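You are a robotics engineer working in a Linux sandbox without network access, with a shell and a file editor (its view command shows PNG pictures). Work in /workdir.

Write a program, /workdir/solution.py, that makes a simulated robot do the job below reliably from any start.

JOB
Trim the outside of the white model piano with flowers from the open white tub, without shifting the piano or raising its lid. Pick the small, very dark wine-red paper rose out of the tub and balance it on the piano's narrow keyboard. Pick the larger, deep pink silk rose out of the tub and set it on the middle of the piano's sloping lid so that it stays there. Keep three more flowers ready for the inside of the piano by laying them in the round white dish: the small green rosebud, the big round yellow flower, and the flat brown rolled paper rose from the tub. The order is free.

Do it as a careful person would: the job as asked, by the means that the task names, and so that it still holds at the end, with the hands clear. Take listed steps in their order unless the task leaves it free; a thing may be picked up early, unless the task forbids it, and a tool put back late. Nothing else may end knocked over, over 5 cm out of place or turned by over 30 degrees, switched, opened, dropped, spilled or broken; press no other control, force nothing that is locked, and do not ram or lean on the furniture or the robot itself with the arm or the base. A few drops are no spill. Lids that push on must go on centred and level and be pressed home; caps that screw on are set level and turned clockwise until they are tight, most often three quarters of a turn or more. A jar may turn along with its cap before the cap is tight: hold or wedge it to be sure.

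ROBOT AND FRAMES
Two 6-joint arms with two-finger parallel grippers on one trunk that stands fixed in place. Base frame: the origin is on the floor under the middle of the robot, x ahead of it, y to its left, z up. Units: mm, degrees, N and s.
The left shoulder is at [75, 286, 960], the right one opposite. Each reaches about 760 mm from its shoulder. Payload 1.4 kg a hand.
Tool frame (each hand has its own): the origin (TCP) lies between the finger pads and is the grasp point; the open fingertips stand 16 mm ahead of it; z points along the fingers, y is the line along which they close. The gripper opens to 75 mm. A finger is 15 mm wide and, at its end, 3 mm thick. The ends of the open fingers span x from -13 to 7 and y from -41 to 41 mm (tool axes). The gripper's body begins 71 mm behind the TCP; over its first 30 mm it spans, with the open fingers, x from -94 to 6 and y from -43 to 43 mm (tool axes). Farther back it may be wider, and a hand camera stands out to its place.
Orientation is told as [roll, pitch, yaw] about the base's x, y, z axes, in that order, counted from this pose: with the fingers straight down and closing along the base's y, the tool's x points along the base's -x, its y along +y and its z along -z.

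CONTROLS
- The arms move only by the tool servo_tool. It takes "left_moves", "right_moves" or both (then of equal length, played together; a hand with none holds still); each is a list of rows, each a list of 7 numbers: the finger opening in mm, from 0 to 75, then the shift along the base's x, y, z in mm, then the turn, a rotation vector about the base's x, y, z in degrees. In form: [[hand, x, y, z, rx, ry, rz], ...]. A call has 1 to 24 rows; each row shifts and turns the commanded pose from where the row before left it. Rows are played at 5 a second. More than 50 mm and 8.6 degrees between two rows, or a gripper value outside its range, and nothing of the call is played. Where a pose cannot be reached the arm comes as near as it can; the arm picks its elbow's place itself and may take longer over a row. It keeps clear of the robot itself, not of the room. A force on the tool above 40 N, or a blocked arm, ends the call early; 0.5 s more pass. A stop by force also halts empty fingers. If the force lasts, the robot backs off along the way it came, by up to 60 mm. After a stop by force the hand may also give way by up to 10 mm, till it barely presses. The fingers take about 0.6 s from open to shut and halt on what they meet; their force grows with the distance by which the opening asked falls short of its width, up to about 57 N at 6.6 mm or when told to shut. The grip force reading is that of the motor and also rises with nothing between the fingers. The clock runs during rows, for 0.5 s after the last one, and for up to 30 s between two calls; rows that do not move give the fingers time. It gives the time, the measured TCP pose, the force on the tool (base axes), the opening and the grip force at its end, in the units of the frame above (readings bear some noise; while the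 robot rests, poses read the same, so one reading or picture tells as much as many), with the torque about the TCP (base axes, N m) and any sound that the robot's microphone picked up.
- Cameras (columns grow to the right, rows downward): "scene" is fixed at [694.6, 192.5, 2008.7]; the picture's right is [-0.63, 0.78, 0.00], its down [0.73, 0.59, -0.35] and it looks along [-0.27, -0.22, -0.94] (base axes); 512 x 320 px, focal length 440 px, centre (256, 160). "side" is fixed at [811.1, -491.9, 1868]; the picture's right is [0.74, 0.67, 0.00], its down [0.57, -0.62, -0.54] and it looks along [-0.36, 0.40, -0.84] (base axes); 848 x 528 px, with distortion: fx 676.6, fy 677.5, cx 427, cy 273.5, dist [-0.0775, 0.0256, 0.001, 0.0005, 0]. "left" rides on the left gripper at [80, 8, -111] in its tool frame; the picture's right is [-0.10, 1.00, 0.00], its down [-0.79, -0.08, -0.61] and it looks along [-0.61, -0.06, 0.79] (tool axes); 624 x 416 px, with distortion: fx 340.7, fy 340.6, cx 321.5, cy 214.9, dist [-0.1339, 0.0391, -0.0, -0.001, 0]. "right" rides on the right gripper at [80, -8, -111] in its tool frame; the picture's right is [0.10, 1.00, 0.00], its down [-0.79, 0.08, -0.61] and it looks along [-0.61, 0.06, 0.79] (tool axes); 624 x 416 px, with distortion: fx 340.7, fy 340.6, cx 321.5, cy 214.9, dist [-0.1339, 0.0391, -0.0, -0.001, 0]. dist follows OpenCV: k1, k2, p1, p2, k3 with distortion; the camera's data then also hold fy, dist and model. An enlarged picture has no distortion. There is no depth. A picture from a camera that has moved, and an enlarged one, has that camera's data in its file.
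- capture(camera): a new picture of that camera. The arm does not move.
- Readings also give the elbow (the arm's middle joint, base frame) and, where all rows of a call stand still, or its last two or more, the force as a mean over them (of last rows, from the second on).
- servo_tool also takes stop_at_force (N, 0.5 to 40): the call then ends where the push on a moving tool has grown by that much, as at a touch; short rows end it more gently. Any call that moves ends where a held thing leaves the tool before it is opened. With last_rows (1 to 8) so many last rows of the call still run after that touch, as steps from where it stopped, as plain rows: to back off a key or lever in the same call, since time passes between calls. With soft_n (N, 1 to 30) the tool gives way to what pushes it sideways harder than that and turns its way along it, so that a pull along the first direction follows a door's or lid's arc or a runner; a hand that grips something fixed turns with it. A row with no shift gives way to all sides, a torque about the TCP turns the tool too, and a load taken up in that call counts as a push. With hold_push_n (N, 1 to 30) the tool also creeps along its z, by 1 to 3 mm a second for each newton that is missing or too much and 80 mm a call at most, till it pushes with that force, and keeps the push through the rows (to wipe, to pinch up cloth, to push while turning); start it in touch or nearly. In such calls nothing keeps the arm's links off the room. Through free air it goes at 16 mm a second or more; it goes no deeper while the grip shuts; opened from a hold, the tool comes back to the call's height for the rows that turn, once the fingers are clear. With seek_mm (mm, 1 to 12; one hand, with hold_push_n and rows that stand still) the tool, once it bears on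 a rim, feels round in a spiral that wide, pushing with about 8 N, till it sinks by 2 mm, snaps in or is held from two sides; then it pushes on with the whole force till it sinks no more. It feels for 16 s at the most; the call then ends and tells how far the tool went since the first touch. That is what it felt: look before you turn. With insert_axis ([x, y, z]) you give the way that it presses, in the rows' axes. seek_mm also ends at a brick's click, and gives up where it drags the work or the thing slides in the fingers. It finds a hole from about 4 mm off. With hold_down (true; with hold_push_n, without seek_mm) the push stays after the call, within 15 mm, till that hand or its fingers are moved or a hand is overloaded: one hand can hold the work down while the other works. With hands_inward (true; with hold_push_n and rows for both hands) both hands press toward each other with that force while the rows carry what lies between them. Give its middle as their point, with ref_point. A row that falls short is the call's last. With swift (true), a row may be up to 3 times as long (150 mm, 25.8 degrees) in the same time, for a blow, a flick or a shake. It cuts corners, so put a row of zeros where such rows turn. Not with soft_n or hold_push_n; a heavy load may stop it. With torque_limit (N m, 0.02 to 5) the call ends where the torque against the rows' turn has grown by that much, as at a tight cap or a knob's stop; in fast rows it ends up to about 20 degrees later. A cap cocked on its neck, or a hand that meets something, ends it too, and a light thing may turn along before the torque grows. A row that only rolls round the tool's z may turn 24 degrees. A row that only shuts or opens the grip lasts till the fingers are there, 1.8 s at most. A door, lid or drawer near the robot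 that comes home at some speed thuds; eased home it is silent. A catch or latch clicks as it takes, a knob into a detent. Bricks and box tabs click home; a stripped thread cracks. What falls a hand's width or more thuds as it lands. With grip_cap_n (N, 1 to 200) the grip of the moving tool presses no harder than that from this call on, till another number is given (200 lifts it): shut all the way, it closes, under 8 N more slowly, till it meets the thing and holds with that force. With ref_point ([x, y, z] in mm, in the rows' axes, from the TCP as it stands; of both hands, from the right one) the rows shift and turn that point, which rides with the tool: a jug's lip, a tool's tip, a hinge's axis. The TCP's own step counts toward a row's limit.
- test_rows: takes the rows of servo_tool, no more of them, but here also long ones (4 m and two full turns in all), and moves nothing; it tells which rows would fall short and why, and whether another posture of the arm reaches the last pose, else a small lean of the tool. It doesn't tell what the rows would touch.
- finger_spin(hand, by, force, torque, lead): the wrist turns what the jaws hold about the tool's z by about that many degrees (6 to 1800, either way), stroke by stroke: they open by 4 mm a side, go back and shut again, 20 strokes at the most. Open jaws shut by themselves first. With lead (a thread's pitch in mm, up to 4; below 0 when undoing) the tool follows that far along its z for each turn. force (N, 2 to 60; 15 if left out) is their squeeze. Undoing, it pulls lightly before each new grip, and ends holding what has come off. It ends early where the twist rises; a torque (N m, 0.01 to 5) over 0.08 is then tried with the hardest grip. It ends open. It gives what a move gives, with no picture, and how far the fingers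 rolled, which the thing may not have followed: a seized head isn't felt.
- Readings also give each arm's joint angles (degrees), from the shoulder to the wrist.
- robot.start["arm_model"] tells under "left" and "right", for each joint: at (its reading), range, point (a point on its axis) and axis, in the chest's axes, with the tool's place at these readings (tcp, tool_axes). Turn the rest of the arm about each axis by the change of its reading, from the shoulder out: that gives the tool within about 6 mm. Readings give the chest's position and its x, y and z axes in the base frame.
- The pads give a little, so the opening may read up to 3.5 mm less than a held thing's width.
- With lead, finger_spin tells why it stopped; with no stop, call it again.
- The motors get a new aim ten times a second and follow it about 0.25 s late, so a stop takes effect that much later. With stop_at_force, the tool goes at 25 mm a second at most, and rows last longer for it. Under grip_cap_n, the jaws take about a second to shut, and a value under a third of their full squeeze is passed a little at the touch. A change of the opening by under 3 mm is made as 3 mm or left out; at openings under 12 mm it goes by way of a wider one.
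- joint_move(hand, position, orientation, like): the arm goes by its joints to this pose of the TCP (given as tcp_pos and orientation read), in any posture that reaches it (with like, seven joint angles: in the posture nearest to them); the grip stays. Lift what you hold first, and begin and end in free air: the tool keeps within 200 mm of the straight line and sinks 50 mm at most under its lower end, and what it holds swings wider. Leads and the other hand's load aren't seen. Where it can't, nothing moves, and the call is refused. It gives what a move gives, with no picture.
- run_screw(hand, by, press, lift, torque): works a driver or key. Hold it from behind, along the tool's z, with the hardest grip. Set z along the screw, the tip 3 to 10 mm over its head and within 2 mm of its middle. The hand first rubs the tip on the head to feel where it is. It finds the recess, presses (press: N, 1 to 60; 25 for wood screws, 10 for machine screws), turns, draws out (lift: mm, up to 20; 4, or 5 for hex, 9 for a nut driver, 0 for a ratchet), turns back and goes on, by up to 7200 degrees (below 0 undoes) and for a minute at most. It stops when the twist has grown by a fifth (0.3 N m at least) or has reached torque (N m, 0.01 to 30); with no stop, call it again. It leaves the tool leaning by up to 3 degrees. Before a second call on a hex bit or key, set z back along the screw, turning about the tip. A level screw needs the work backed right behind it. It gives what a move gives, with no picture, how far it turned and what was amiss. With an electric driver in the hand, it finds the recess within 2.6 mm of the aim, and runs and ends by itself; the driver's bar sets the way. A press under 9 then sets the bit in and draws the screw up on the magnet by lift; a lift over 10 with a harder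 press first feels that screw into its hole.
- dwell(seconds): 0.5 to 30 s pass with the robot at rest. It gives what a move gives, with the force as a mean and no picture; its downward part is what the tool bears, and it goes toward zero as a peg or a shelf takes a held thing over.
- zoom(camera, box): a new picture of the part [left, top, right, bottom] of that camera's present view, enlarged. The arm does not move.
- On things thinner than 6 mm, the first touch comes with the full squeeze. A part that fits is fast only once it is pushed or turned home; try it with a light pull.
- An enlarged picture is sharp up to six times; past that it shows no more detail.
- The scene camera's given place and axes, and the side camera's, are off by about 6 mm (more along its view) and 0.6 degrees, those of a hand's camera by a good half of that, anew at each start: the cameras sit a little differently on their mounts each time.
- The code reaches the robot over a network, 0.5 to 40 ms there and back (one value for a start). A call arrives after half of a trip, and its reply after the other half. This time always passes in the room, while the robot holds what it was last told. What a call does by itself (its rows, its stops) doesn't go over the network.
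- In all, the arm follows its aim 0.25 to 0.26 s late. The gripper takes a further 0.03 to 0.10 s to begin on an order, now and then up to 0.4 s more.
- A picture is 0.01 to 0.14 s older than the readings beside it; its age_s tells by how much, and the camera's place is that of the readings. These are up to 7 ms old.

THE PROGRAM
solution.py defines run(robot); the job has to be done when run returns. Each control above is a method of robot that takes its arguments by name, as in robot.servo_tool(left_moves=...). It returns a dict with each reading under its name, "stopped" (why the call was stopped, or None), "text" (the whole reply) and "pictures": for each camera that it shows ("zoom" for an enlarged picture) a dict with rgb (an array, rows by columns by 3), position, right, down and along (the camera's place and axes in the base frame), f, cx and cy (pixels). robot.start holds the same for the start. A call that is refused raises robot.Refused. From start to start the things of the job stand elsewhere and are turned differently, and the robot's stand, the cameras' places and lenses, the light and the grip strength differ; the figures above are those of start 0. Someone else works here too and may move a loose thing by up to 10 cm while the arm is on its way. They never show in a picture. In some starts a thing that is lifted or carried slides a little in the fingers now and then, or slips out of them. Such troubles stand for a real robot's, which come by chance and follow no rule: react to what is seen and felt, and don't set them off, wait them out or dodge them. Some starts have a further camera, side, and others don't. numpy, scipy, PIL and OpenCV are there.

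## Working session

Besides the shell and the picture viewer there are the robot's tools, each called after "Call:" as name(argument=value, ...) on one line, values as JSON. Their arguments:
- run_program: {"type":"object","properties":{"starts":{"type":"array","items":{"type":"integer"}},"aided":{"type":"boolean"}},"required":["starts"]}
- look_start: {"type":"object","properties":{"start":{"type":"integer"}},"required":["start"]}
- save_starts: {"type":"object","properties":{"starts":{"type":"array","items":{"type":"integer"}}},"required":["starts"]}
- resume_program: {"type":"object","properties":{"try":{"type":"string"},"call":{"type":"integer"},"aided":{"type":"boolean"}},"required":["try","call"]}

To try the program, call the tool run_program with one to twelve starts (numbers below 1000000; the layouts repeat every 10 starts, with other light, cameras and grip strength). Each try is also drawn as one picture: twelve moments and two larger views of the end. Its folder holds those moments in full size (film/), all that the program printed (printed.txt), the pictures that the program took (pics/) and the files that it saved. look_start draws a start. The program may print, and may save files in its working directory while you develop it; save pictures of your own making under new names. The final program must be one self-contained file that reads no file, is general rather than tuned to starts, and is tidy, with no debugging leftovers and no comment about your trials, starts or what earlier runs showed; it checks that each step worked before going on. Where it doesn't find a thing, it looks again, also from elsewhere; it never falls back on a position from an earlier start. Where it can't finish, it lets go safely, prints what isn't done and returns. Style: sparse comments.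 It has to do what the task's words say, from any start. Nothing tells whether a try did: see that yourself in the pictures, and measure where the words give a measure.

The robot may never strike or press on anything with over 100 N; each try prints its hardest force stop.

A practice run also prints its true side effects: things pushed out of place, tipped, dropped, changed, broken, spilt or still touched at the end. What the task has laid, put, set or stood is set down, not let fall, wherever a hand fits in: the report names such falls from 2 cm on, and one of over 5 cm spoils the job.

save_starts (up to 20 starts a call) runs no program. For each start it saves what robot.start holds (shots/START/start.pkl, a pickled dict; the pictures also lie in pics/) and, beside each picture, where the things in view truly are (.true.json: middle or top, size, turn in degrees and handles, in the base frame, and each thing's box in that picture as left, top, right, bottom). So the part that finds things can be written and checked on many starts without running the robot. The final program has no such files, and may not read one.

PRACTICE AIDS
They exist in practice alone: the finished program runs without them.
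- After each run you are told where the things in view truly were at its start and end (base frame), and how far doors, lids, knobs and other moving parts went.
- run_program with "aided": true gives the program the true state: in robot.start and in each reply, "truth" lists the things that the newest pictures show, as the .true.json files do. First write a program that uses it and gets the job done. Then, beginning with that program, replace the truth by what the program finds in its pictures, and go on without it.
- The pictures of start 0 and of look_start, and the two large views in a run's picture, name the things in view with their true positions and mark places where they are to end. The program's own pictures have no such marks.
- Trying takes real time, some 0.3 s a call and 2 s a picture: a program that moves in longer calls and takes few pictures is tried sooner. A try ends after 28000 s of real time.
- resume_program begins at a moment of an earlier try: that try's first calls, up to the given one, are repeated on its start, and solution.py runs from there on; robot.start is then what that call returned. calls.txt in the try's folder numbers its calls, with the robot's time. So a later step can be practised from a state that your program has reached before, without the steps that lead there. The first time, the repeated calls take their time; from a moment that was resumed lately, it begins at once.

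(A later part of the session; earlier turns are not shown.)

Call:
resume_program(try="038_start1", call=75, aided=true)

```text
start 1: the program ran to its end; ended at 154 s after 24 calls; force stops 0; side effects: trim flower is still touched; picture: runs/063_start1/film.png
truly, at the start (base frame, mm): wine-red paper rose middle [534.0, -74.0, 775.0], turned -90.0 degrees; piano keyboard top [433.0, 47.0, 821.0], turned -60.0 degrees; pink silk rose middle [460.0, -100.0, 778.0], turned -90.0 degrees; piano lid top top [542.0, 135.0, 873.0], turned -60.0 degrees; green rosebud middle [316.0, -2.0, 773.0], turned 45.0 degrees; trinket dish middle [280.0, -111.0, 772.0], turned -118.0 degrees; yellow ranunculus middle [304.0, 116.0, 775.0], turned 32.0 degrees; rolled paper rose middle [534.0, -127.0, 771.0], turned -90.0 degrees; tall support block middle [470.0, 68.0, 853.0], turned -60.0 degrees; flower tub middle [480.0, -100.0, 789.0], turned -90.0 degrees; piano lid middle [514.0, 113.0, 873.0], turned to 11.9 degrees (shut 12.0, open 96.0); black tub lid middle [330.0, 260.0, 762.0], turned -90.0 degrees; model piano middle [520.0, 100.0, 808.0], turned -60.0 degrees; tall support block middle [575.0, 129.0, 853.0], turned -60.0 degrees
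truly, at the end (base frame, mm): wine-red paper rose middle [534.0, -74.0, 775.0], turned -90.0 degrees; piano keyboard top [433.0, 47.0, 821.0], turned -60.0 degrees; pink silk rose middle [463.0, -101.0, 936.0], turned -89.0 degrees; piano lid top top [542.0, 135.0, 873.0], turned -60.0 degrees; green rosebud middle [316.0, -2.0, 773.0], turned 45.0 degrees; trinket dish middle [280.0, -111.0, 772.0], turned -118.0 degrees; yellow ranunculus middle [304.0, 116.0, 775.0], turned 32.0 degrees; rolled paper rose middle [534.0, -127.0, 771.0], turned -90.0 degrees; flower tub middle [480.0, -100.0, 789.0], turned -90.0 degrees; tall support block middle [470.0, 68.0, 853.0], turned -60.0 degrees; piano lid middle [514.0, 113.0, 873.0], turned to 11.9 degrees (shut 12.0, open 96.0); model piano middle [520.0, 100.0, 808.0], turned -60.0 degrees; tall support block middle [575.0, 129.0, 853.0], turned -60.0 degrees; large wooden heart middle [709.0, 90.0, 761.0], turned -85.0 degrees; art brush middle [770.0, -56.0, 765.0], turned 0.0 degrees; art brush middle [770.0, -28.0, 765.0], turned 0.0 degrees
truly, parts that move: piano lid turns from 12 (shut) to 96 (open) degrees: 11.9 at the start, 11.9 to 11.9 on the way, 11.9 at the end
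VARIANT dict(n=24,a=12,o=41)
114:41.2/1.5(-1,-4,-8) 116:41.2/1.8(1,-3,-8) 118:41.2/1.1(-2,-3,-8) 119:41.2/1.7(1,-2,-8) 121:41.2/1.2(-1,-4,-8) 123:41.2/0.6(1,-2,-7) 125:41.2/1.8(-1,-4,-7) 126:41.2/1.2(1,-4,-8) 128:41.2/1.0(-1,-4,-8) 130:41.2/1.2(0,-2,-8) 132:41.2/1.2(-2,-4,-8) 133:41.2/1.5(1,-2,-8) 135:41.2/1.5(-2,-4,-8) 137:41.2/1.6(1,-3,-8) 138:41.2/1.6(-1,-4,-7) 140:41.2/1.0(0,-3,-7) 142:41.2/1.2(-2,-4,-8) 144:41.2/1.9(1,-3,-8) 145:41.2/1.4(-1,-4,-8) 147:41.2/1.7(1,-3,-7) 149:41.2/1.2(-1,-4,-7) 150:41.2/1.5(1,-3,-8) 152:41.2/1.1(-2,-4,-8) 154:41.2/1.6(0,-3,-7)
```

Call:
resume_program(try="054_start12", call=62, aided=true)

```text
start 12: the program ran to its end; ended at 131 s after 24 calls; force stops 0; side effects: trim flower is still touched; picture: runs/064_start12/film.png
truly, at the start (base frame, mm): wine-red paper rose middle [584.0, -74.0, 775.0], turned -90.0 degrees; piano keyboard top [483.0, 47.0, 821.0], turned -60.0 degrees; pink silk rose middle [510.0, -100.0, 778.0], turned -90.0 degrees; piano lid top top [592.0, 135.0, 873.0], turned -60.0 degrees; green rosebud middle [385.0, -13.0, 773.0], turned 98.0 degrees; trinket dish middle [334.0, -121.0, 772.0], turned -123.0 degrees; yellow ranunculus middle [355.0, 51.0, 775.0], turned 101.0 degrees; rolled paper rose middle [584.0, -127.0, 771.0], turned -90.0 degrees; tall support block middle [520.0, 68.0, 853.0], turned -60.0 degrees; flower tub middle [530.0, -100.0, 789.0], turned -90.0 degrees; black tub lid middle [380.0, 260.0, 762.0], turned -90.0 degrees; piano lid middle [564.0, 113.0, 873.0], turned to 11.9 degrees (shut 12.0, open 96.0); model piano middle [570.0, 100.0, 808.0], turned -60.0 degrees; tall support block middle [625.0, 129.0, 853.0], turned -60.0 degrees
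truly, at the end (base frame, mm): wine-red paper rose middle [584.0, -74.0, 775.0], turned -90.0 degrees; piano keyboard top [483.0, 47.0, 821.0], turned -60.0 degrees; pink silk rose middle [513.0, -101.0, 948.0], turned -91.0 degrees; piano lid top top [592.0, 135.0, 873.0], turned -60.0 degrees; green rosebud middle [385.0, -13.0, 773.0], turned 98.0 degrees; trinket dish middle [334.0, -121.0, 772.0], turned -123.0 degrees; yellow ranunculus middle [355.0, 51.0, 775.0], turned 101.0 degrees; rolled paper rose middle [584.0, -127.0, 771.0], turned -90.0 degrees; flower tub middle [530.0, -100.0, 789.0], turned -90.0 degrees; tall support block middle [520.0, 68.0, 853.0], turned -60.0 degrees; piano lid middle [564.0, 113.0, 873.0], turned to 11.9 degrees (shut 12.0, open 96.0); model piano middle [570.0, 100.0, 808.0], turned -60.0 degrees; tall support block middle [625.0, 129.0, 853.0], turned -60.0 degrees; large wooden heart middle [759.0, 90.0, 761.0], turned -85.0 degrees; art brush middle [820.0, -56.0, 765.0], turned 0.0 degrees; art brush middle [820.0, -28.0, 765.0], turned 0.0 degrees
truly, parts that move: piano lid turns from 12 (shut) to 96 (open) degrees: 11.9 at the start, 11.9 to 11.9 on the way, 11.9 at the end
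VARIANT dict(n=24,a=12)
91:39.2/1.7(-2,-2,-14) 93:39.2/1.6(1,0,-14) 94:39.2/1.3(-1,-2,-14) 96:39.2/0.9(2,0,-14) 98:39.2/1.7(-1,-3,-14) 100:39.2/1.0(1,0,-14) 101:39.2/1.5(-1,-2,-14) 103:39.2/1.4(1,0,-14) 105:39.2/1.6(-2,-3,-14) 106:39.2/1.3(1,-1,-14) 108:39.2/1.8(-1,-2,-14) 110:39.2/1.2(1,0,-14) 112:39.2/1.6(-1,-3,-14) 113:39.2/1.8(0,0,-14) 115:39.2/1.7(-2,-2,-14) 117:39.2/1.5(1,0,-14) 118:39.2/1.0(-1,-2,-13) 120:39.2/1.8(1,0,-14) 122:39.2/2.0(-1,-3,-14) 124:39.2/1.2(1,0,-14) 125:39.2/1.3(-1,-2,-14) 127:39.2/1.6(0,0,-14) 129:39.2/0.9(-1,-2,-14) 130:39.2/1.5(0,0,-14)
```

Call:
resume_program(try="054_start14", call=58, aided=true)

```text
start 14: the program ran to its end; ended at 131 s after 24 calls; force stops 0; side effects: trim flower is still touched; picture: runs/065_start14/film.png
truly, at the start (base frame, mm): wine-red paper rose middle [584.0, -74.0, 775.0], turned -90.0 degrees; piano keyboard top [483.0, 47.0, 821.0], turned -60.0 degrees; pink silk rose middle [510.0, -100.0, 778.0], turned -90.0 degrees; piano lid top top [592.0, 135.0, 873.0], turned -60.0 degrees; green rosebud middle [384.0, 1.0, 773.0], turned -168.0 degrees; trinket dish middle [359.0, -110.0, 772.0], turned 179.0 degrees; yellow ranunculus middle [387.0, 122.0, 775.0], turned 103.0 degrees; rolled paper rose middle [584.0, -127.0, 771.0], turned -90.0 degrees; tall support block middle [520.0, 68.0, 853.0], turned -60.0 degrees; black tub lid middle [380.0, 260.0, 762.0], turned -90.0 degrees; piano lid middle [564.0, 113.0, 873.0], turned to 11.9 degrees (shut 12.0, open 96.0); model piano middle [570.0, 100.0, 808.0], turned -60.0 degrees; flower tub middle [530.0, -100.0, 789.0], turned -90.0 degrees; tall support block middle [625.0, 129.0, 853.0], turned -60.0 degrees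; glass mixing mat middle [613.0, 318.0, 762.0], turned -90.0 degrees
truly, at the end (base frame, mm): wine-red paper rose middle [584.0, -74.0, 775.0], turned -90.0 degrees; piano keyboard top [483.0, 47.0, 821.0], turned -60.0 degrees; pink silk rose middle [513.0, -100.0, 951.0], turned -90.0 degrees; piano lid top top [592.0, 135.0, 873.0], turned -60.0 degrees; green rosebud middle [384.0, 1.0, 773.0], turned -168.0 degrees; trinket dish middle [359.0, -110.0, 772.0], turned 179.0 degrees; yellow ranunculus middle [387.0, 122.0, 775.0], turned 103.0 degrees; rolled paper rose middle [584.0, -127.0, 771.0], turned -90.0 degrees; flower tub middle [530.0, -100.0, 789.0], turned -90.0 degrees; tall support block middle [520.0, 68.0, 853.0], turned -60.0 degrees; piano lid middle [564.0, 113.0, 873.0], turned to 11.9 degrees (shut 12.0, open 96.0); model piano middle [570.0, 100.0, 808.0], turned -60.0 degrees; tall support block middle [625.0, 129.0, 853.0], turned -60.0 degrees; large wooden heart middle [759.0, 90.0, 761.0], turned -85.0 degrees; art brush middle [820.0, -56.0, 765.0], turned 0.0 degrees; art brush middle [820.0, -28.0, 765.0], turned 0.0 degrees
truly, parts that move: piano lid turns from 12 (shut) to 96 (open) degrees: 11.9 at the start, 11.9 to 11.9 on the way, 11.9 at the end
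VARIANT dict(n=24,a=12)
91:34.6/1.9(0,-1,-4) 93:34.6/2.2(1,-1,-4) 95:34.6/1.6(-1,-3,-5) 97:34.6/2.1(1,-1,-4) 98:34.6/2.0(-1,-3,-5) 100:34.6/1.8(1,-1,-5) 102:34.6/2.8(-1,-3,-5) 104:34.6/2.2(1,-1,-4) 105:34.6/1.8(-1,-2,-5) 107:34.6/2.4(1,-1,-4) 109:34.6/2.5(-2,-3,-4) 110:34.6/2.4(1,0,-4) 112:34.6/2.6(-1,-2,-4) 114:34.6/1.8(1,-1,-4) 116:34.6/2.2(-1,-2,-5) 118:34.6/1.8(1,-1,-4) 119:34.6/2.2(-1,-3,-5) 121:34.6/2.0(0,0,-4) 123:34.6/2.4(-1,-3,-4) 124:34.6/2.2(1,-1,-4) 126:34.6/2.2(-2,-2,-5) 128:34.6/2.2(2,-1,-4) 130:34.6/3.0(-1,-3,-5) 131:34.6/2.3(1,-1,-5)
```

```bash
cd /workdir && ls && cat build.sh && wc -l src/*.py && cat src/40_arm.py
```

```text
__pycache__
an.py
an2.py
build.sh
cal9.pkl
calfit.py
dat.py
devlib.py
ex1.py
ex2.py
ex3.py
ex4.py
ex5.py
ex6.py
fr.py
fr2.py
harness.py
kin.py
m4.pkl
main.py
meas.py
mont.py
off.py
ortho.py
pics
reg.py
revive.py
rp.py
runs
shots
solution.py
src
start0
stub.py
summ.py
sv.py
t1.py
t10.py
t11.py
t12.py
t13.py
t14.py
t2.py
t3.py
t4.py
t5.py
t6.py
t7.py
t8.py
t9.py
tr.py
v
variants.txt
w.pkl
cd /workdir; cat src/*.py > main.py
  189 src/10_base.py
   42 src/20_chain.py
  171 src/30_calib.py
  123 src/40_arm.py
  155 src/50_bench.py
  134 src/55_sight.py
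  160 src/60_plan.py
  372 src/70_job.py
 1346 total
def between(start, end, stride=25.0):
    """Poses on the straight way, at most stride apart."""
    step = start.step_to(end)
    count = int(np.ceil(max(norm(step[:3]) / stride, norm(step[3:]) / 4.5, 1)))
    return [start.moved(step * (k + 1) / count) for k in range(count)]


class Arm:
    """One arm, moved in true poses: its readings are corrected and its commands lead the friction."""
    FRICTION = np.array([0.2, 0.72, 0.5, 0.48, 0.32, 0.2])
    LEAST_BEND, LEAST_WIDTH, NO_CAP = 33.0, 10, 200

    def __init__(self, robot, hand, calibration):
        self.robot, self.hand, self.calibration = robot, hand, calibration
        self.chain = Chain(robot.start, hand)
        self.asked, self.lead = float(FULL_OPENING), np.outer([-1, 1], self.FRICTION)
        self.note(robot.start)
        self.command, self.other = self.read, None
        self.mount = self.read.inverse() @ View.of(robot.start["pictures"][hand]).pose

    def note(self, reply):
        axes = Rotation.from_euler("xyz", reply[self.hand + "_orientation"], degrees=True).as_matrix()
        self.read = Pose(np.array(reply[self.hand + "_tcp_pos"], float), axes @ FINGERS_DOWN)
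        coarse = np.array(reply[self.hand + "_joint angles"])[Chain.JOINTS]
        fine = self.chain.solve(self.read, coarse)
        self.q = coarse if fine is None else fine
        self.opening, self.squeeze = round(reply[self.hand + "_opening"]), reply[self.hand + "_gripper_force"]

    @property
    def pose(self):
        return self.read.moved(self.calibration.error(self.hand, self.chain, self.q, self.read))

    def joints(self, pose, q=None):
        """The joint readings at which the tool truly has this pose; None if it is too far."""
        q, read = self.q if q is None else q, pose
        for _ in range(2):
            read = pose.moved(-self.calibration.error(self.hand, self.chain, q, read))
            q = self.chain.solve(read, q)
            if q is None:
                break
        return q

    def reaches(self, pose, leeway=3.0):
        """A nearly straight elbow does not count: there the readings cannot be trusted."""
        q = self.joints(pose)
        return self.chain.leeway(q) > leeway and q[2] > self.LEAST_BEND + leeway

    def play(self, rows, **options):
        """Returns why the rows were cut short, if they were; that resets the commands of both arms."""
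        for first in range(0, len(rows), 24):
            reply = self.robot.servo_tool(**{self.hand + "_moves": rows[first:first + 24]}, **options)
            self.note(reply)
            if reply["stopped"]:
                for arm in (self, self.other):
                    arm.note(reply)
                    arm.command = arm.read
                return reply["stopped"]
        return None

    def follow(self, poses):
        q, command, rows = self.q, self.command, []
        for pose in poses:
            goal = self.joints(pose, q)
            if self.chain.leeway(goal) < 0:
                raise Trouble(f"the {self.hand} arm cannot reach {pose.p.round()}")
            heading = np.clip((goal - q) / 0.08, -1, 1)
            aim = goal + self.lead.mean(0) + heading * (self.lead[1] - self.lead[0]) / 2
            aim = self.chain.forward(np.clip(aim, *(self.chain.limits + [0.3, -0.3]).T))[0]
            rows.append([self.asked, *command.step_to(aim).tolist()])
            q, command = goal, aim
        self.command = command
        stopped = self.play(rows + [[self.asked] + [0.0] * 6] * 2)
        if stopped:
            raise Trouble(f"the {self.hand} arm was {stopped}")
        pushed = np.abs(heading) == 1
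        side = (heading[pushed] > 0).astype(int)
        self.lead[side, pushed] += 0.6 * np.clip(q - self.q, -0.5, 0.5)[pushed]
        self.lead = np.clip(self.lead, np.outer([-1, 1], self.FRICTION) - 1, np.outer([-1, 1], self.FRICTION) + 1)

    def go(self, *poses, stride=25.0):
        self.follow([step for a, b in zip((self.pose, *poses), poses) for step in between(a, b, stride)])

    def settle(self, pose, within=0.8, tries=8):
        for _ in range(tries):
            if norm(self.pose.p - pose.p) < within:
                break
            self.go(pose, stride=4.0)

    def move_fingers(self, *openings, **options):
        self.asked = float(openings[-1])
        self.play([[float(opening)] + [0.0] * 6 for opening in openings], **options)

    def set_opening(self, opening):
        self.move_fingers(opening, grip_cap_n=self.NO_CAP)

    def grip(self, force):
        """Shuts the fingers with a capped force, and tells whether they hold something."""
        for _ in range(6):
            before = self.opening
            self.move_fingers(0, 0, 0, grip_cap_n=force)
            if self.opening == before:
                break
        trace("grip", self.opening, self.squeeze)
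        return self.holding

    @property
    def holding(self):
        return self.asked == 0 and self.opening > self.LEAST_WIDTH

    def release(self, opening):
        self.move_fingers(*range(self.opening + 3, max(opening, self.opening + 3) + 1, 3))

    def picture(self):
        """A picture of the hand's camera, with the camera's pose in the tool's frame."""
        return replace(zoom(self.robot, self.hand), pose=self.mount)


def zoom(robot, camera, box=None):
    if box is None:
        box = [0, 0, *robot.start["pictures"][camera]["rgb"].shape[1::-1]]
    return View.of(robot.zoom(camera=camera, box=[int(b) for b in box])["pictures"]["zoom"])
```

```bash
cd /workdir && cat src/70_job.py
```

```text
def sharp_scene(robot, detail):
    """The scene camera's picture of the work area, pieced together from enlargements."""
    whole = View.of(robot.capture(camera="scene")["pictures"]["scene"])
    spots = lifted(Grid.over(*WORK_AREA, 20.0).points().reshape(-1, 2), TABLE_GUESS + 40)
    gain = min(6.0, 1 / (detail * whole.scale(spots.mean(0))))
    image = cv2.resize(whole.rgb, None, fx=gain, fy=gain).astype(np.float32)
    view = View(image, whole.f * gain, (whole.centre + 0.5) * gain - 0.5, whole.pose)
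    pixels, size = whole.project(spots[whole.sees(spots)]), np.ceil(whole.size / gain)
    for step in np.unique((pixels - pixels.min(0)) // (size - 4), axis=0):
        corner = np.clip(np.floor(pixels.min(0)) + step * (size - 4) - 2, 0, whole.size - size)
        tile = zoom(robot, "scene", [*corner, *(corner + size)])
        ratio = view.f / tile.f
        warp = np.c_[ratio * np.eye(2), view.centre - ratio * tile.centre]
        inner = cv2.warpAffine(np.pad(np.ones(tile.size[::-1] - 6, np.float32), 3), warp, view.size) > 0.99
        part = cv2.warpAffine(tile.rgb, warp, view.size, flags=cv2.INTER_CUBIC)[inner]
        image[inner] = part * (image[inner].mean(0) / part.mean(0))
    return view


def at(point, *angles):
    return Pose(np.array(point, float), attitude(*angles))


class Survey:
    """Finds out where the cameras, the arms and the things on the table are."""
    PARK = {"right": at([200, -450, 1000], -30), "left": at([230, 450, 1000], 30)}
    LOOKOUTS = {
        "right": [at([350, -50, 960], 0), at([440, -60, 950], 25, 10, 10), at([360, 30, 940], 40, 10, -10),
                  at([480, -80, 950], -10, 25), at([400, 20, 935], 30, 30), at([370, -80, 930], -15, 15)],
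        "left": [at([380, 200, 960], 0), at([470, 130, 960], -30, 10, 10), at([350, 60, 940], -40, 0, -10),
                 at([500, 200, 970], 10, 20), at([420, 60, 940], -10, 25), at([400, 160, 930], 15, 15)]}
    OVERLOOKS = {"right": [at([380, -110, 875], 20, -15), at([290, -130, 890], 10, -20), at([360, 0, 900], 35, 10)],
                 "left": [at([290, 110, 890], -30, -20), at([380, 190, 900], -10, -10), at([400, 50, 910], -40, 5)]}
    MIDDLE, RANGE = np.array([400.0, 30.0]), 330

    def __init__(self, robot):
        self.robot, self.calibration = robot, Calibration(TABLE_GUESS)
        self.arms = {hand: Arm(robot, hand, self.calibration) for hand in HANDS}
        self.arms["left"].other, self.arms["right"].other = self.arms["right"], self.arms["left"]
        self.bench = Bench(TABLE_GUESS)
        self.planner = Planner(self.bench)
        self.scene = self.raw_scene = self.table_map = None
        self.lost = set()

    def calibrate(self):
        for hand, arm in self.arms.items():
            arm.go(self.PARK[hand])
        self.raw_scene = sharp_scene(self.robot, 0.62)
        self.table_map = TableMap(self.raw_scene, TABLE_GUESS)
        for hand, arm in self.arms.items():
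            sights = []
            for pose in self.LOOKOUTS[hand]:
                if arm.reaches(pose):
                    arm.go(*[at([300, pose.p[1] * 2, 990], 0)] * (not sights), pose)
                    sights.append((arm.picture(), arm.q, arm.read))
            arm.go(at([300, arm.pose.p[1] * 2, 990], 0), self.PARK[hand])
            arm.mount = arm.mount.shifted(mount_error([view for view, _, _ in sights]))
            if sum(self.register(arm, replace(view, pose=arm.mount), q, read, 40) for view, q, read in sights) < 3:
                raise Trouble(f"the {hand} camera could not be located")
            trace("mount", arm.mount.p)
        self.calibration.fix_room()
        self.bench.table = self.calibration.table
        self.scene = self.calibration.scene(self.raw_scene)
        self.table_map = TableMap(self.scene, self.bench.table)

    def register(self, arm, view, q, read, search):
        tool = read.moved(self.calibration.error(arm.hand, arm.chain, q, read))
        pixels = self.table_map.match(replace(view, pose=tool @ view.pose), search)
        return pixels is not None and self.calibration.update(arm.hand, arm.chain, q, read, view, self.raw_scene, *pixels)

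    def look(self, arm):
        """A hand picture in the base frame; the table in it refines the arm's pose."""
        view = arm.picture()
        self.register(arm, view, arm.q, arm.read, 10)
        return replace(view, pose=arm.pose @ view.pose)

    def travel(self, arm, goal):
        corners = self.planner.route(arm, arm.pose, goal, arm.opening, insist=True)
        arm.go(*corners or [arm.pose.shifted(-70 * arm.pose.R[:, 2])], goal)

    def park(self):
        for hand, arm in self.arms.items():
            if norm(arm.pose.p - self.PARK[hand].p) > 30:
                self.travel(arm, self.PARK[hand])

    def views(self):
        """The scene camera's picture, then those of the hands from several places."""
        yield self.scene
        for hand, arm in self.arms.items():
            for pose in self.OVERLOOKS[hand]:
                if arm.reaches(pose):
                    self.travel(arm, pose)
                    yield self.look(arm)
            self.park()

    def find_thing(self, view, thing):
        fits = [fit_outline(view, thing, self.bench.places[thing])] if thing in self.bench.places else []
        if not fits or fits[0][1] < 0.65:
            fits = [fit_outline(view, thing, guess) for guess in search_outline(view, thing, self.bench.table)]
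        pose, fit = max(fits, key=lambda found: found[1])
        if fit >= 0.65:
            self.bench.places[thing] = pose
        return fit >= 0.65

    def flower_near(self, view, kind, near, reach):
        for radius in (reach, 8):
            blob = find_blob(view, kind, near, radius, self.bench.flowers.values())
            if blob is None:
                return None
            near = self.bench.resting(view, view.project(blob.mean(0)), kind.height / 2)
        sizes, axes = np.linalg.eigh(np.cov(blob[:, :2].T))
        radii = kind.radius * np.clip(np.sqrt(sizes / np.sqrt(sizes.prod())), 0.9, 1.12)
        return Flower(kind, near, axes * radii ** 2 @ axes.T) if norm(near[:2] - self.MIDDLE) < self.RANGE else None

    def find_flower(self, view, kind, last):
        if last and not self.bench.shows(view.pose.p, last) and find_blob(view, kind, last.middle, 8) is not None:
            self.bench.flowers[kind] = last
            return True
        places = [(last.middle, 25)] if last else []
        places += [(self.bench.places[TUB].p + UP * 15, 100)] * (kind in (PINK, WINE, ROLLED))
        if view is self.scene:
            places.append((lifted(self.MIDDLE, self.bench.table + 15), self.RANGE))
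        else:
            spots = lifted(Grid.over([270, -230], np.array([680, 330]), 100.0).points().reshape(-1, 2), self.bench.table + 15)
            places += [(spot, 72) for spot in spots[view.sees(spots)]]
        for near, reach in places:
            flower = self.flower_near(view, kind, near, reach)
            if flower:
                self.bench.flowers[kind] = flower
                return True
        return False

    def find_all(self):
        last, self.bench.flowers = self.bench.flowers, {}
        things, kinds = [PIANO, TUB, DISH], KINDS
        for view in self.views():
            things = [thing for thing in things if not self.find_thing(view, thing)]
            if not things:
                break
        else:
            raise Trouble(f"the {things[0].name} was not found")
        for view in self.views():
            kinds = [kind for kind in kinds if not self.find_flower(view, kind, last.get(kind))]
            if self.lost.issuperset(kinds):
                break
            trace("searching", [kind.name for kind in kinds])
        self.lost = set(kinds)
        self.park()

    def refresh(self):
        self.park()
        self.scene = self.calibration.scene(sharp_scene(self.robot, 0.9))
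        self.find_all()

    def bare_spots(self):
        """Free spots of the table between the arms, the roomiest first."""
        grid = Grid.over([230, -160], np.array([540, 260]), 2.0)
        image, valid = self.scene.top_view(grid, self.bench.table, blur(self.scene.rgb, 1.5))
        level, spots = brightness(image, 1), lifted(grid.points(), self.bench.table)
        bare = valid & (norm(chroma(image, valid)) < 0.1) & (np.abs(level - np.median(level)) < 0.45)
        bare &= self.bench.ground(spots) == self.bench.table
        room = distance_transform_edt(np.pad(bare, 1))[1:-1, 1:-1] * grid.cell
        while room.max() > 32:
            spot = spots[np.unravel_index(room.argmax(), room.shape)]
            room[norm(spots - spot) < 50] = 0
            yield spot


class Transfer:
    """Carries out a plan, looking and feeling on the way."""

    def __init__(self, survey, plan):
        self.survey, self.bench, self.plan = survey, survey.bench, plan
        self.arm, self.kind = plan.arm, plan.flower.kind
        self.middle = self.picture = None

    def check_place(self, view, thing):
        """Makes sure that a thing has not been moved, by the part of its outline that the hand does not hide."""
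        arm, pose = self.arm, self.bench.places[thing]
        edge = arm.pose.local(pose(thing.outline)) - arm.mount.p
        x, y, _ = (arm.mount.p + edge * (16 - arm.mount.p[2]) / edge[:, 2:]).T
        hidden = (x < -75) | (x < 25) & (np.abs(y) < arm.opening / 2 + 14 - 0.9 * np.minimum(x, 0))
        shown = view.sees(pose(thing.outline), 10) & ~hidden & (edge[:, 2] > 0)
        if shown.mean() > 0.15:
            found, fit = fit_outline(view, thing, pose, shown)
            trace("  check", thing.name, round(shown.mean(), 2), round(fit, 2), found.p - pose.p)
            if fit < thing.LEAST_FIT:
                raise Trouble(f"the {thing.name} is no longer where it was")

    def check_flower(self, view):
        flower = self.plan.flower
        if view.sees(flower.middle, 20) and self.bench.shows(view.pose.p, flower):
            blob = find_blob(view, self.kind, flower.middle, 8)
            trace("  sighted", None if blob is None else view.pose.R.T @ (blob.mean(0) - flower.middle))
            if blob is None or norm(blob.mean(0) - flower.middle) > 6:
                raise Trouble(f"the {self.kind.name} is no longer where it was")

    def pick(self):
        arm, flower, grasp = self.arm, self.plan.flower, self.plan.grasp
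        arm.set_opening(grasp.opening)
        arm.go(*self.plan.approach)
        self.check_flower(self.survey.look(arm))
        try:
            for height, within in ((grasp.rise, 3), (14, 2), (0, 1.2)):
                pose = grasp.pose.shifted(UP * height)
                arm.go(pose, stride=8)
                arm.settle(pose, within)
                self.check_flower(self.survey.look(arm))
                trace("pick", height, "off", arm.pose.p - pose.p)
            arm.settle(grasp.pose, 1.2)
            if not arm.grip(self.kind.squeeze):
                raise Trouble(f"the {self.kind.name} was missed")
        except Trouble:
            arm.set_opening(grasp.opening)
            arm.go(grasp.hover, stride=8)
            raise
        del self.bench.flowers[self.kind]
        self.middle = arm.pose.local(flower.middle) * [1, 0, 1]
        trace("@", self.kind.name, arm.pose(self.middle), "held", self.middle, arm.opening)

    def inspect(self):
        """A picture, and where the held flower's middle now is in the tool's frame."""
        arm = self.arm
        if not arm.holding:
            raise Trouble(f"the {self.kind.name} slipped out of the fingers")
        view = self.survey.look(arm)
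        own = replace(view, pose=arm.mount)
        self.picture = self.picture or own
        shift, sure = shift_between(self.picture, own, self.middle, 0.42 * (arm.opening + 4))
        across, down = facing(own, self.middle).R[:, :2], -arm.pose.R[2]
        fall = across @ across.T @ down
        drop = shift @ fall / (fall @ fall)
        trace("@", self.kind.name, arm.pose(self.middle), "shift", shift, round(sure, 2), "drop", round(drop, 1), "N", arm.squeeze, arm.opening)
        return view, self.middle + down * drop * (sure > 0.4 and drop > 1)

    def set_down(self, setting):
        arm, site = self.arm, setting.site
        spot = setting.pose(setting.middle)
        for height, out, within in ((15, 8, 2), (5, 2, 1.5), (0.8, 0, 1.5)):
            view, middle = self.inspect()
            if site.thing is PIANO and self.kind == WINE and height > 1:
                piano, fit = fit_keys(view, self.bench.places[PIANO])
                trace("keys", self.bench.places[PIANO].local(piano.p), round(fit, 2))
                if fit < 0.4:
                    raise Trouble("the keyboard is not where it was")
                spot = setting.pose(setting.middle) + piano.p - self.bench.places[PIANO].p
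            elif site.thing and height > 10:
                self.check_place(view, site.thing)
            pose = Pose(spot + UP * height + site.away * out - setting.pose.R @ middle, setting.pose.R)
            arm.go(pose, stride=6 if out else 2)
            arm.settle(pose, within, 8 if out else 3)
            trace("place", height, "off", arm.pose.p - pose.p)
        self.let_go(setting.opening)
        arm.go(pose.shifted(UP * 8 + site.away * 4), setting.hover.shifted(site.away * 5), stride=6)

    def let_go(self, opening):
        self.bench.flowers[self.kind] = Flower(self.kind, self.arm.pose(self.middle), np.eye(2) * self.kind.radius ** 2)
        self.arm.release(opening)
        self.middle = None

    def put_back(self):
        """Returns the held flower to where it came from, or else lowers it where it is."""
        arm, grasp = self.arm, self.plan.grasp
        try:
            corners = self.survey.planner.route(arm, arm.pose, grasp.hover, arm.opening, self.kind, self.middle, True)
            arm.go(*corners or self.plan.carry[::-1], grasp.hover)
            self.set_down(grasp)
        except Trouble:
            if self.middle is not None:
                spot = arm.pose(self.middle)
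                arm.go(arm.pose.shifted(UP * (self.bench.ground(spot) + self.kind.height / 2 + 3 - spot[2])), stride=5)
                self.let_go(grasp.opening)

    def run(self):
        self.pick()
        try:
            self.arm.go(self.plan.carry[0], stride=15)
            self.inspect()
            self.arm.go(self.plan.carry[1], self.plan.setting.hover)
            self.set_down(self.plan.setting)
        except Trouble:
            if self.middle is not None and self.arm.holding:
                self.put_back()
            raise


class Job:
    ORDER, TRIES = (PINK, ROLLED, GREEN, YELLOW, WINE), 6
    DISH_SLOTS = {YELLOW: (14, 0, 0), GREEN: (-15, 17.5, 0), ROLLED: (-15, -17.5, 0)}

    def __init__(self, robot):
        self.survey = Survey(robot)
        self.arms, self.bench, self.planner = self.survey.arms, self.survey.bench, self.survey.planner

    def is_done(self, kind):
        if kind not in self.bench.flowers:
            return False
        x, y, z = self.bench.places[PIANO if kind in (PINK, WINE) else DISH].local(self.bench.flowers[kind].middle)
        if kind == WINE:
            return abs(x) < 65 and -24 < y < 0 and z > Piano.KEYS
        if kind == PINK:
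            return abs(x + 22) < 28 and abs(y - 124) < 26
        return np.hypot(x, y) < Dish.RADIUS - 0.9 * kind.radius

    def sites(self, kind):
        piano = self.bench.places[PIANO]
        if kind == WINE:
            return [Site(Pose(piano([x, -15.5, Piano.KEYS]), np.eye(3)), abs(x) / 30, PIANO, -piano.R[:, 1]) for x in (0, -15, -30)]
        if kind == PINK:
            spot = np.array([-21.0, 120.0])
            return [Site(Pose(piano(lifted(spot, PIANO.lid_height(spot))), turn(-piano.R[:, 1] * Piano.SLOPE)), 0, PIANO)]
        dish, sites = self.bench.places[DISH].p, []
        x, y, _ = dish - self.arms["right"].chain.points[0]
        slot = dish + turn([0, 0, np.degrees(np.arctan2(y, x))]) @ self.DISH_SLOTS[kind]
        base = 0.75 * kind.radius * CIRCLE
        others = [flower for other, flower in self.bench.flowers.items() if other != kind]
        for spot in lifted(Grid.over(dish[:2] - 30, dish[:2] + 31, 3.0).points().reshape(-1, 2), dish[2] + Dish.FLOOR):
            gap = min([flower.distance(spot) - kind.radius for flower in others], default=99)
            rise = self.bench.ground(spot + base).max() - spot[2]
            if norm(spot - dish) < 30:
                sites.append(Site(Pose(spot + UP * rise, np.eye(3)), 0.3 * norm(spot - slot) + rise + 2 * np.exp(-gap / 2), DISH))
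        return cheapest_first(sites)[:2]

    def direct_plan(self, flower, sites):
        hands = HANDS[::-1] if flower.kind == PINK else HANDS
        return next(filter(None, (self.planner.transfer(self.arms[hand], flower, sites) for hand in hands)), None)

    def plan(self, kind):
        """A transfer to the flower's place, or else to a free spot from which that can be done."""
        flower, sites = self.bench.flowers[kind], self.sites(kind)
        plan = self.direct_plan(flower, sites)
        for spot in islice(self.survey.bare_spots(), 0 if plan else 4):
            if self.direct_plan(replace(flower, middle=spot + UP * kind.height / 2), sites):
                plan = self.direct_plan(flower, [Site(Pose(spot, np.eye(3)))])
            if plan:
                break
        if plan is None:
            raise Trouble(f"the {kind.name} cannot be reached")
        trace("PLAN", kind.name, plan.arm.hand, plan.grasp.lean, plan.grasp.opening, "bite", 16 - plan.grasp.middle[2], round(plan.grasp.cost, 1), round(plan.setting.cost, 1), plan.setting.site.foot.p)
        return plan

    def run(self):
        self.survey.calibrate()
        self.survey.find_all()
        tries = dict.fromkeys(self.ORDER, 0)
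        while True:
            due = [kind for kind in self.ORDER if kind in self.bench.flowers and not self.is_done(kind) and tries[kind] < self.TRIES]
            if not due:
                return
            kind = min(due, key=lambda kind: tries[kind] // 3)
            tries[kind] += 1
            try:
                Transfer(self.survey, self.plan(kind)).run()
            except Trouble as trouble:
                print(f"{trouble}; looking again")
            self.survey.refresh()


def trace(*words):
    print(*words)


def run(robot):
    job = Job(robot)
    try:
        job.run()
    except (Trouble, robot.Refused) as trouble:
        print(f"stopped: {trouble}")
        with suppress(Trouble, robot.Refused):
            job.survey.park()
    undone = [kind.name for kind in Job.ORDER if not job.is_done(kind)]
    print(f"not in place: {', '.join(undone)}" if undone else "all five flowers are in place")
```

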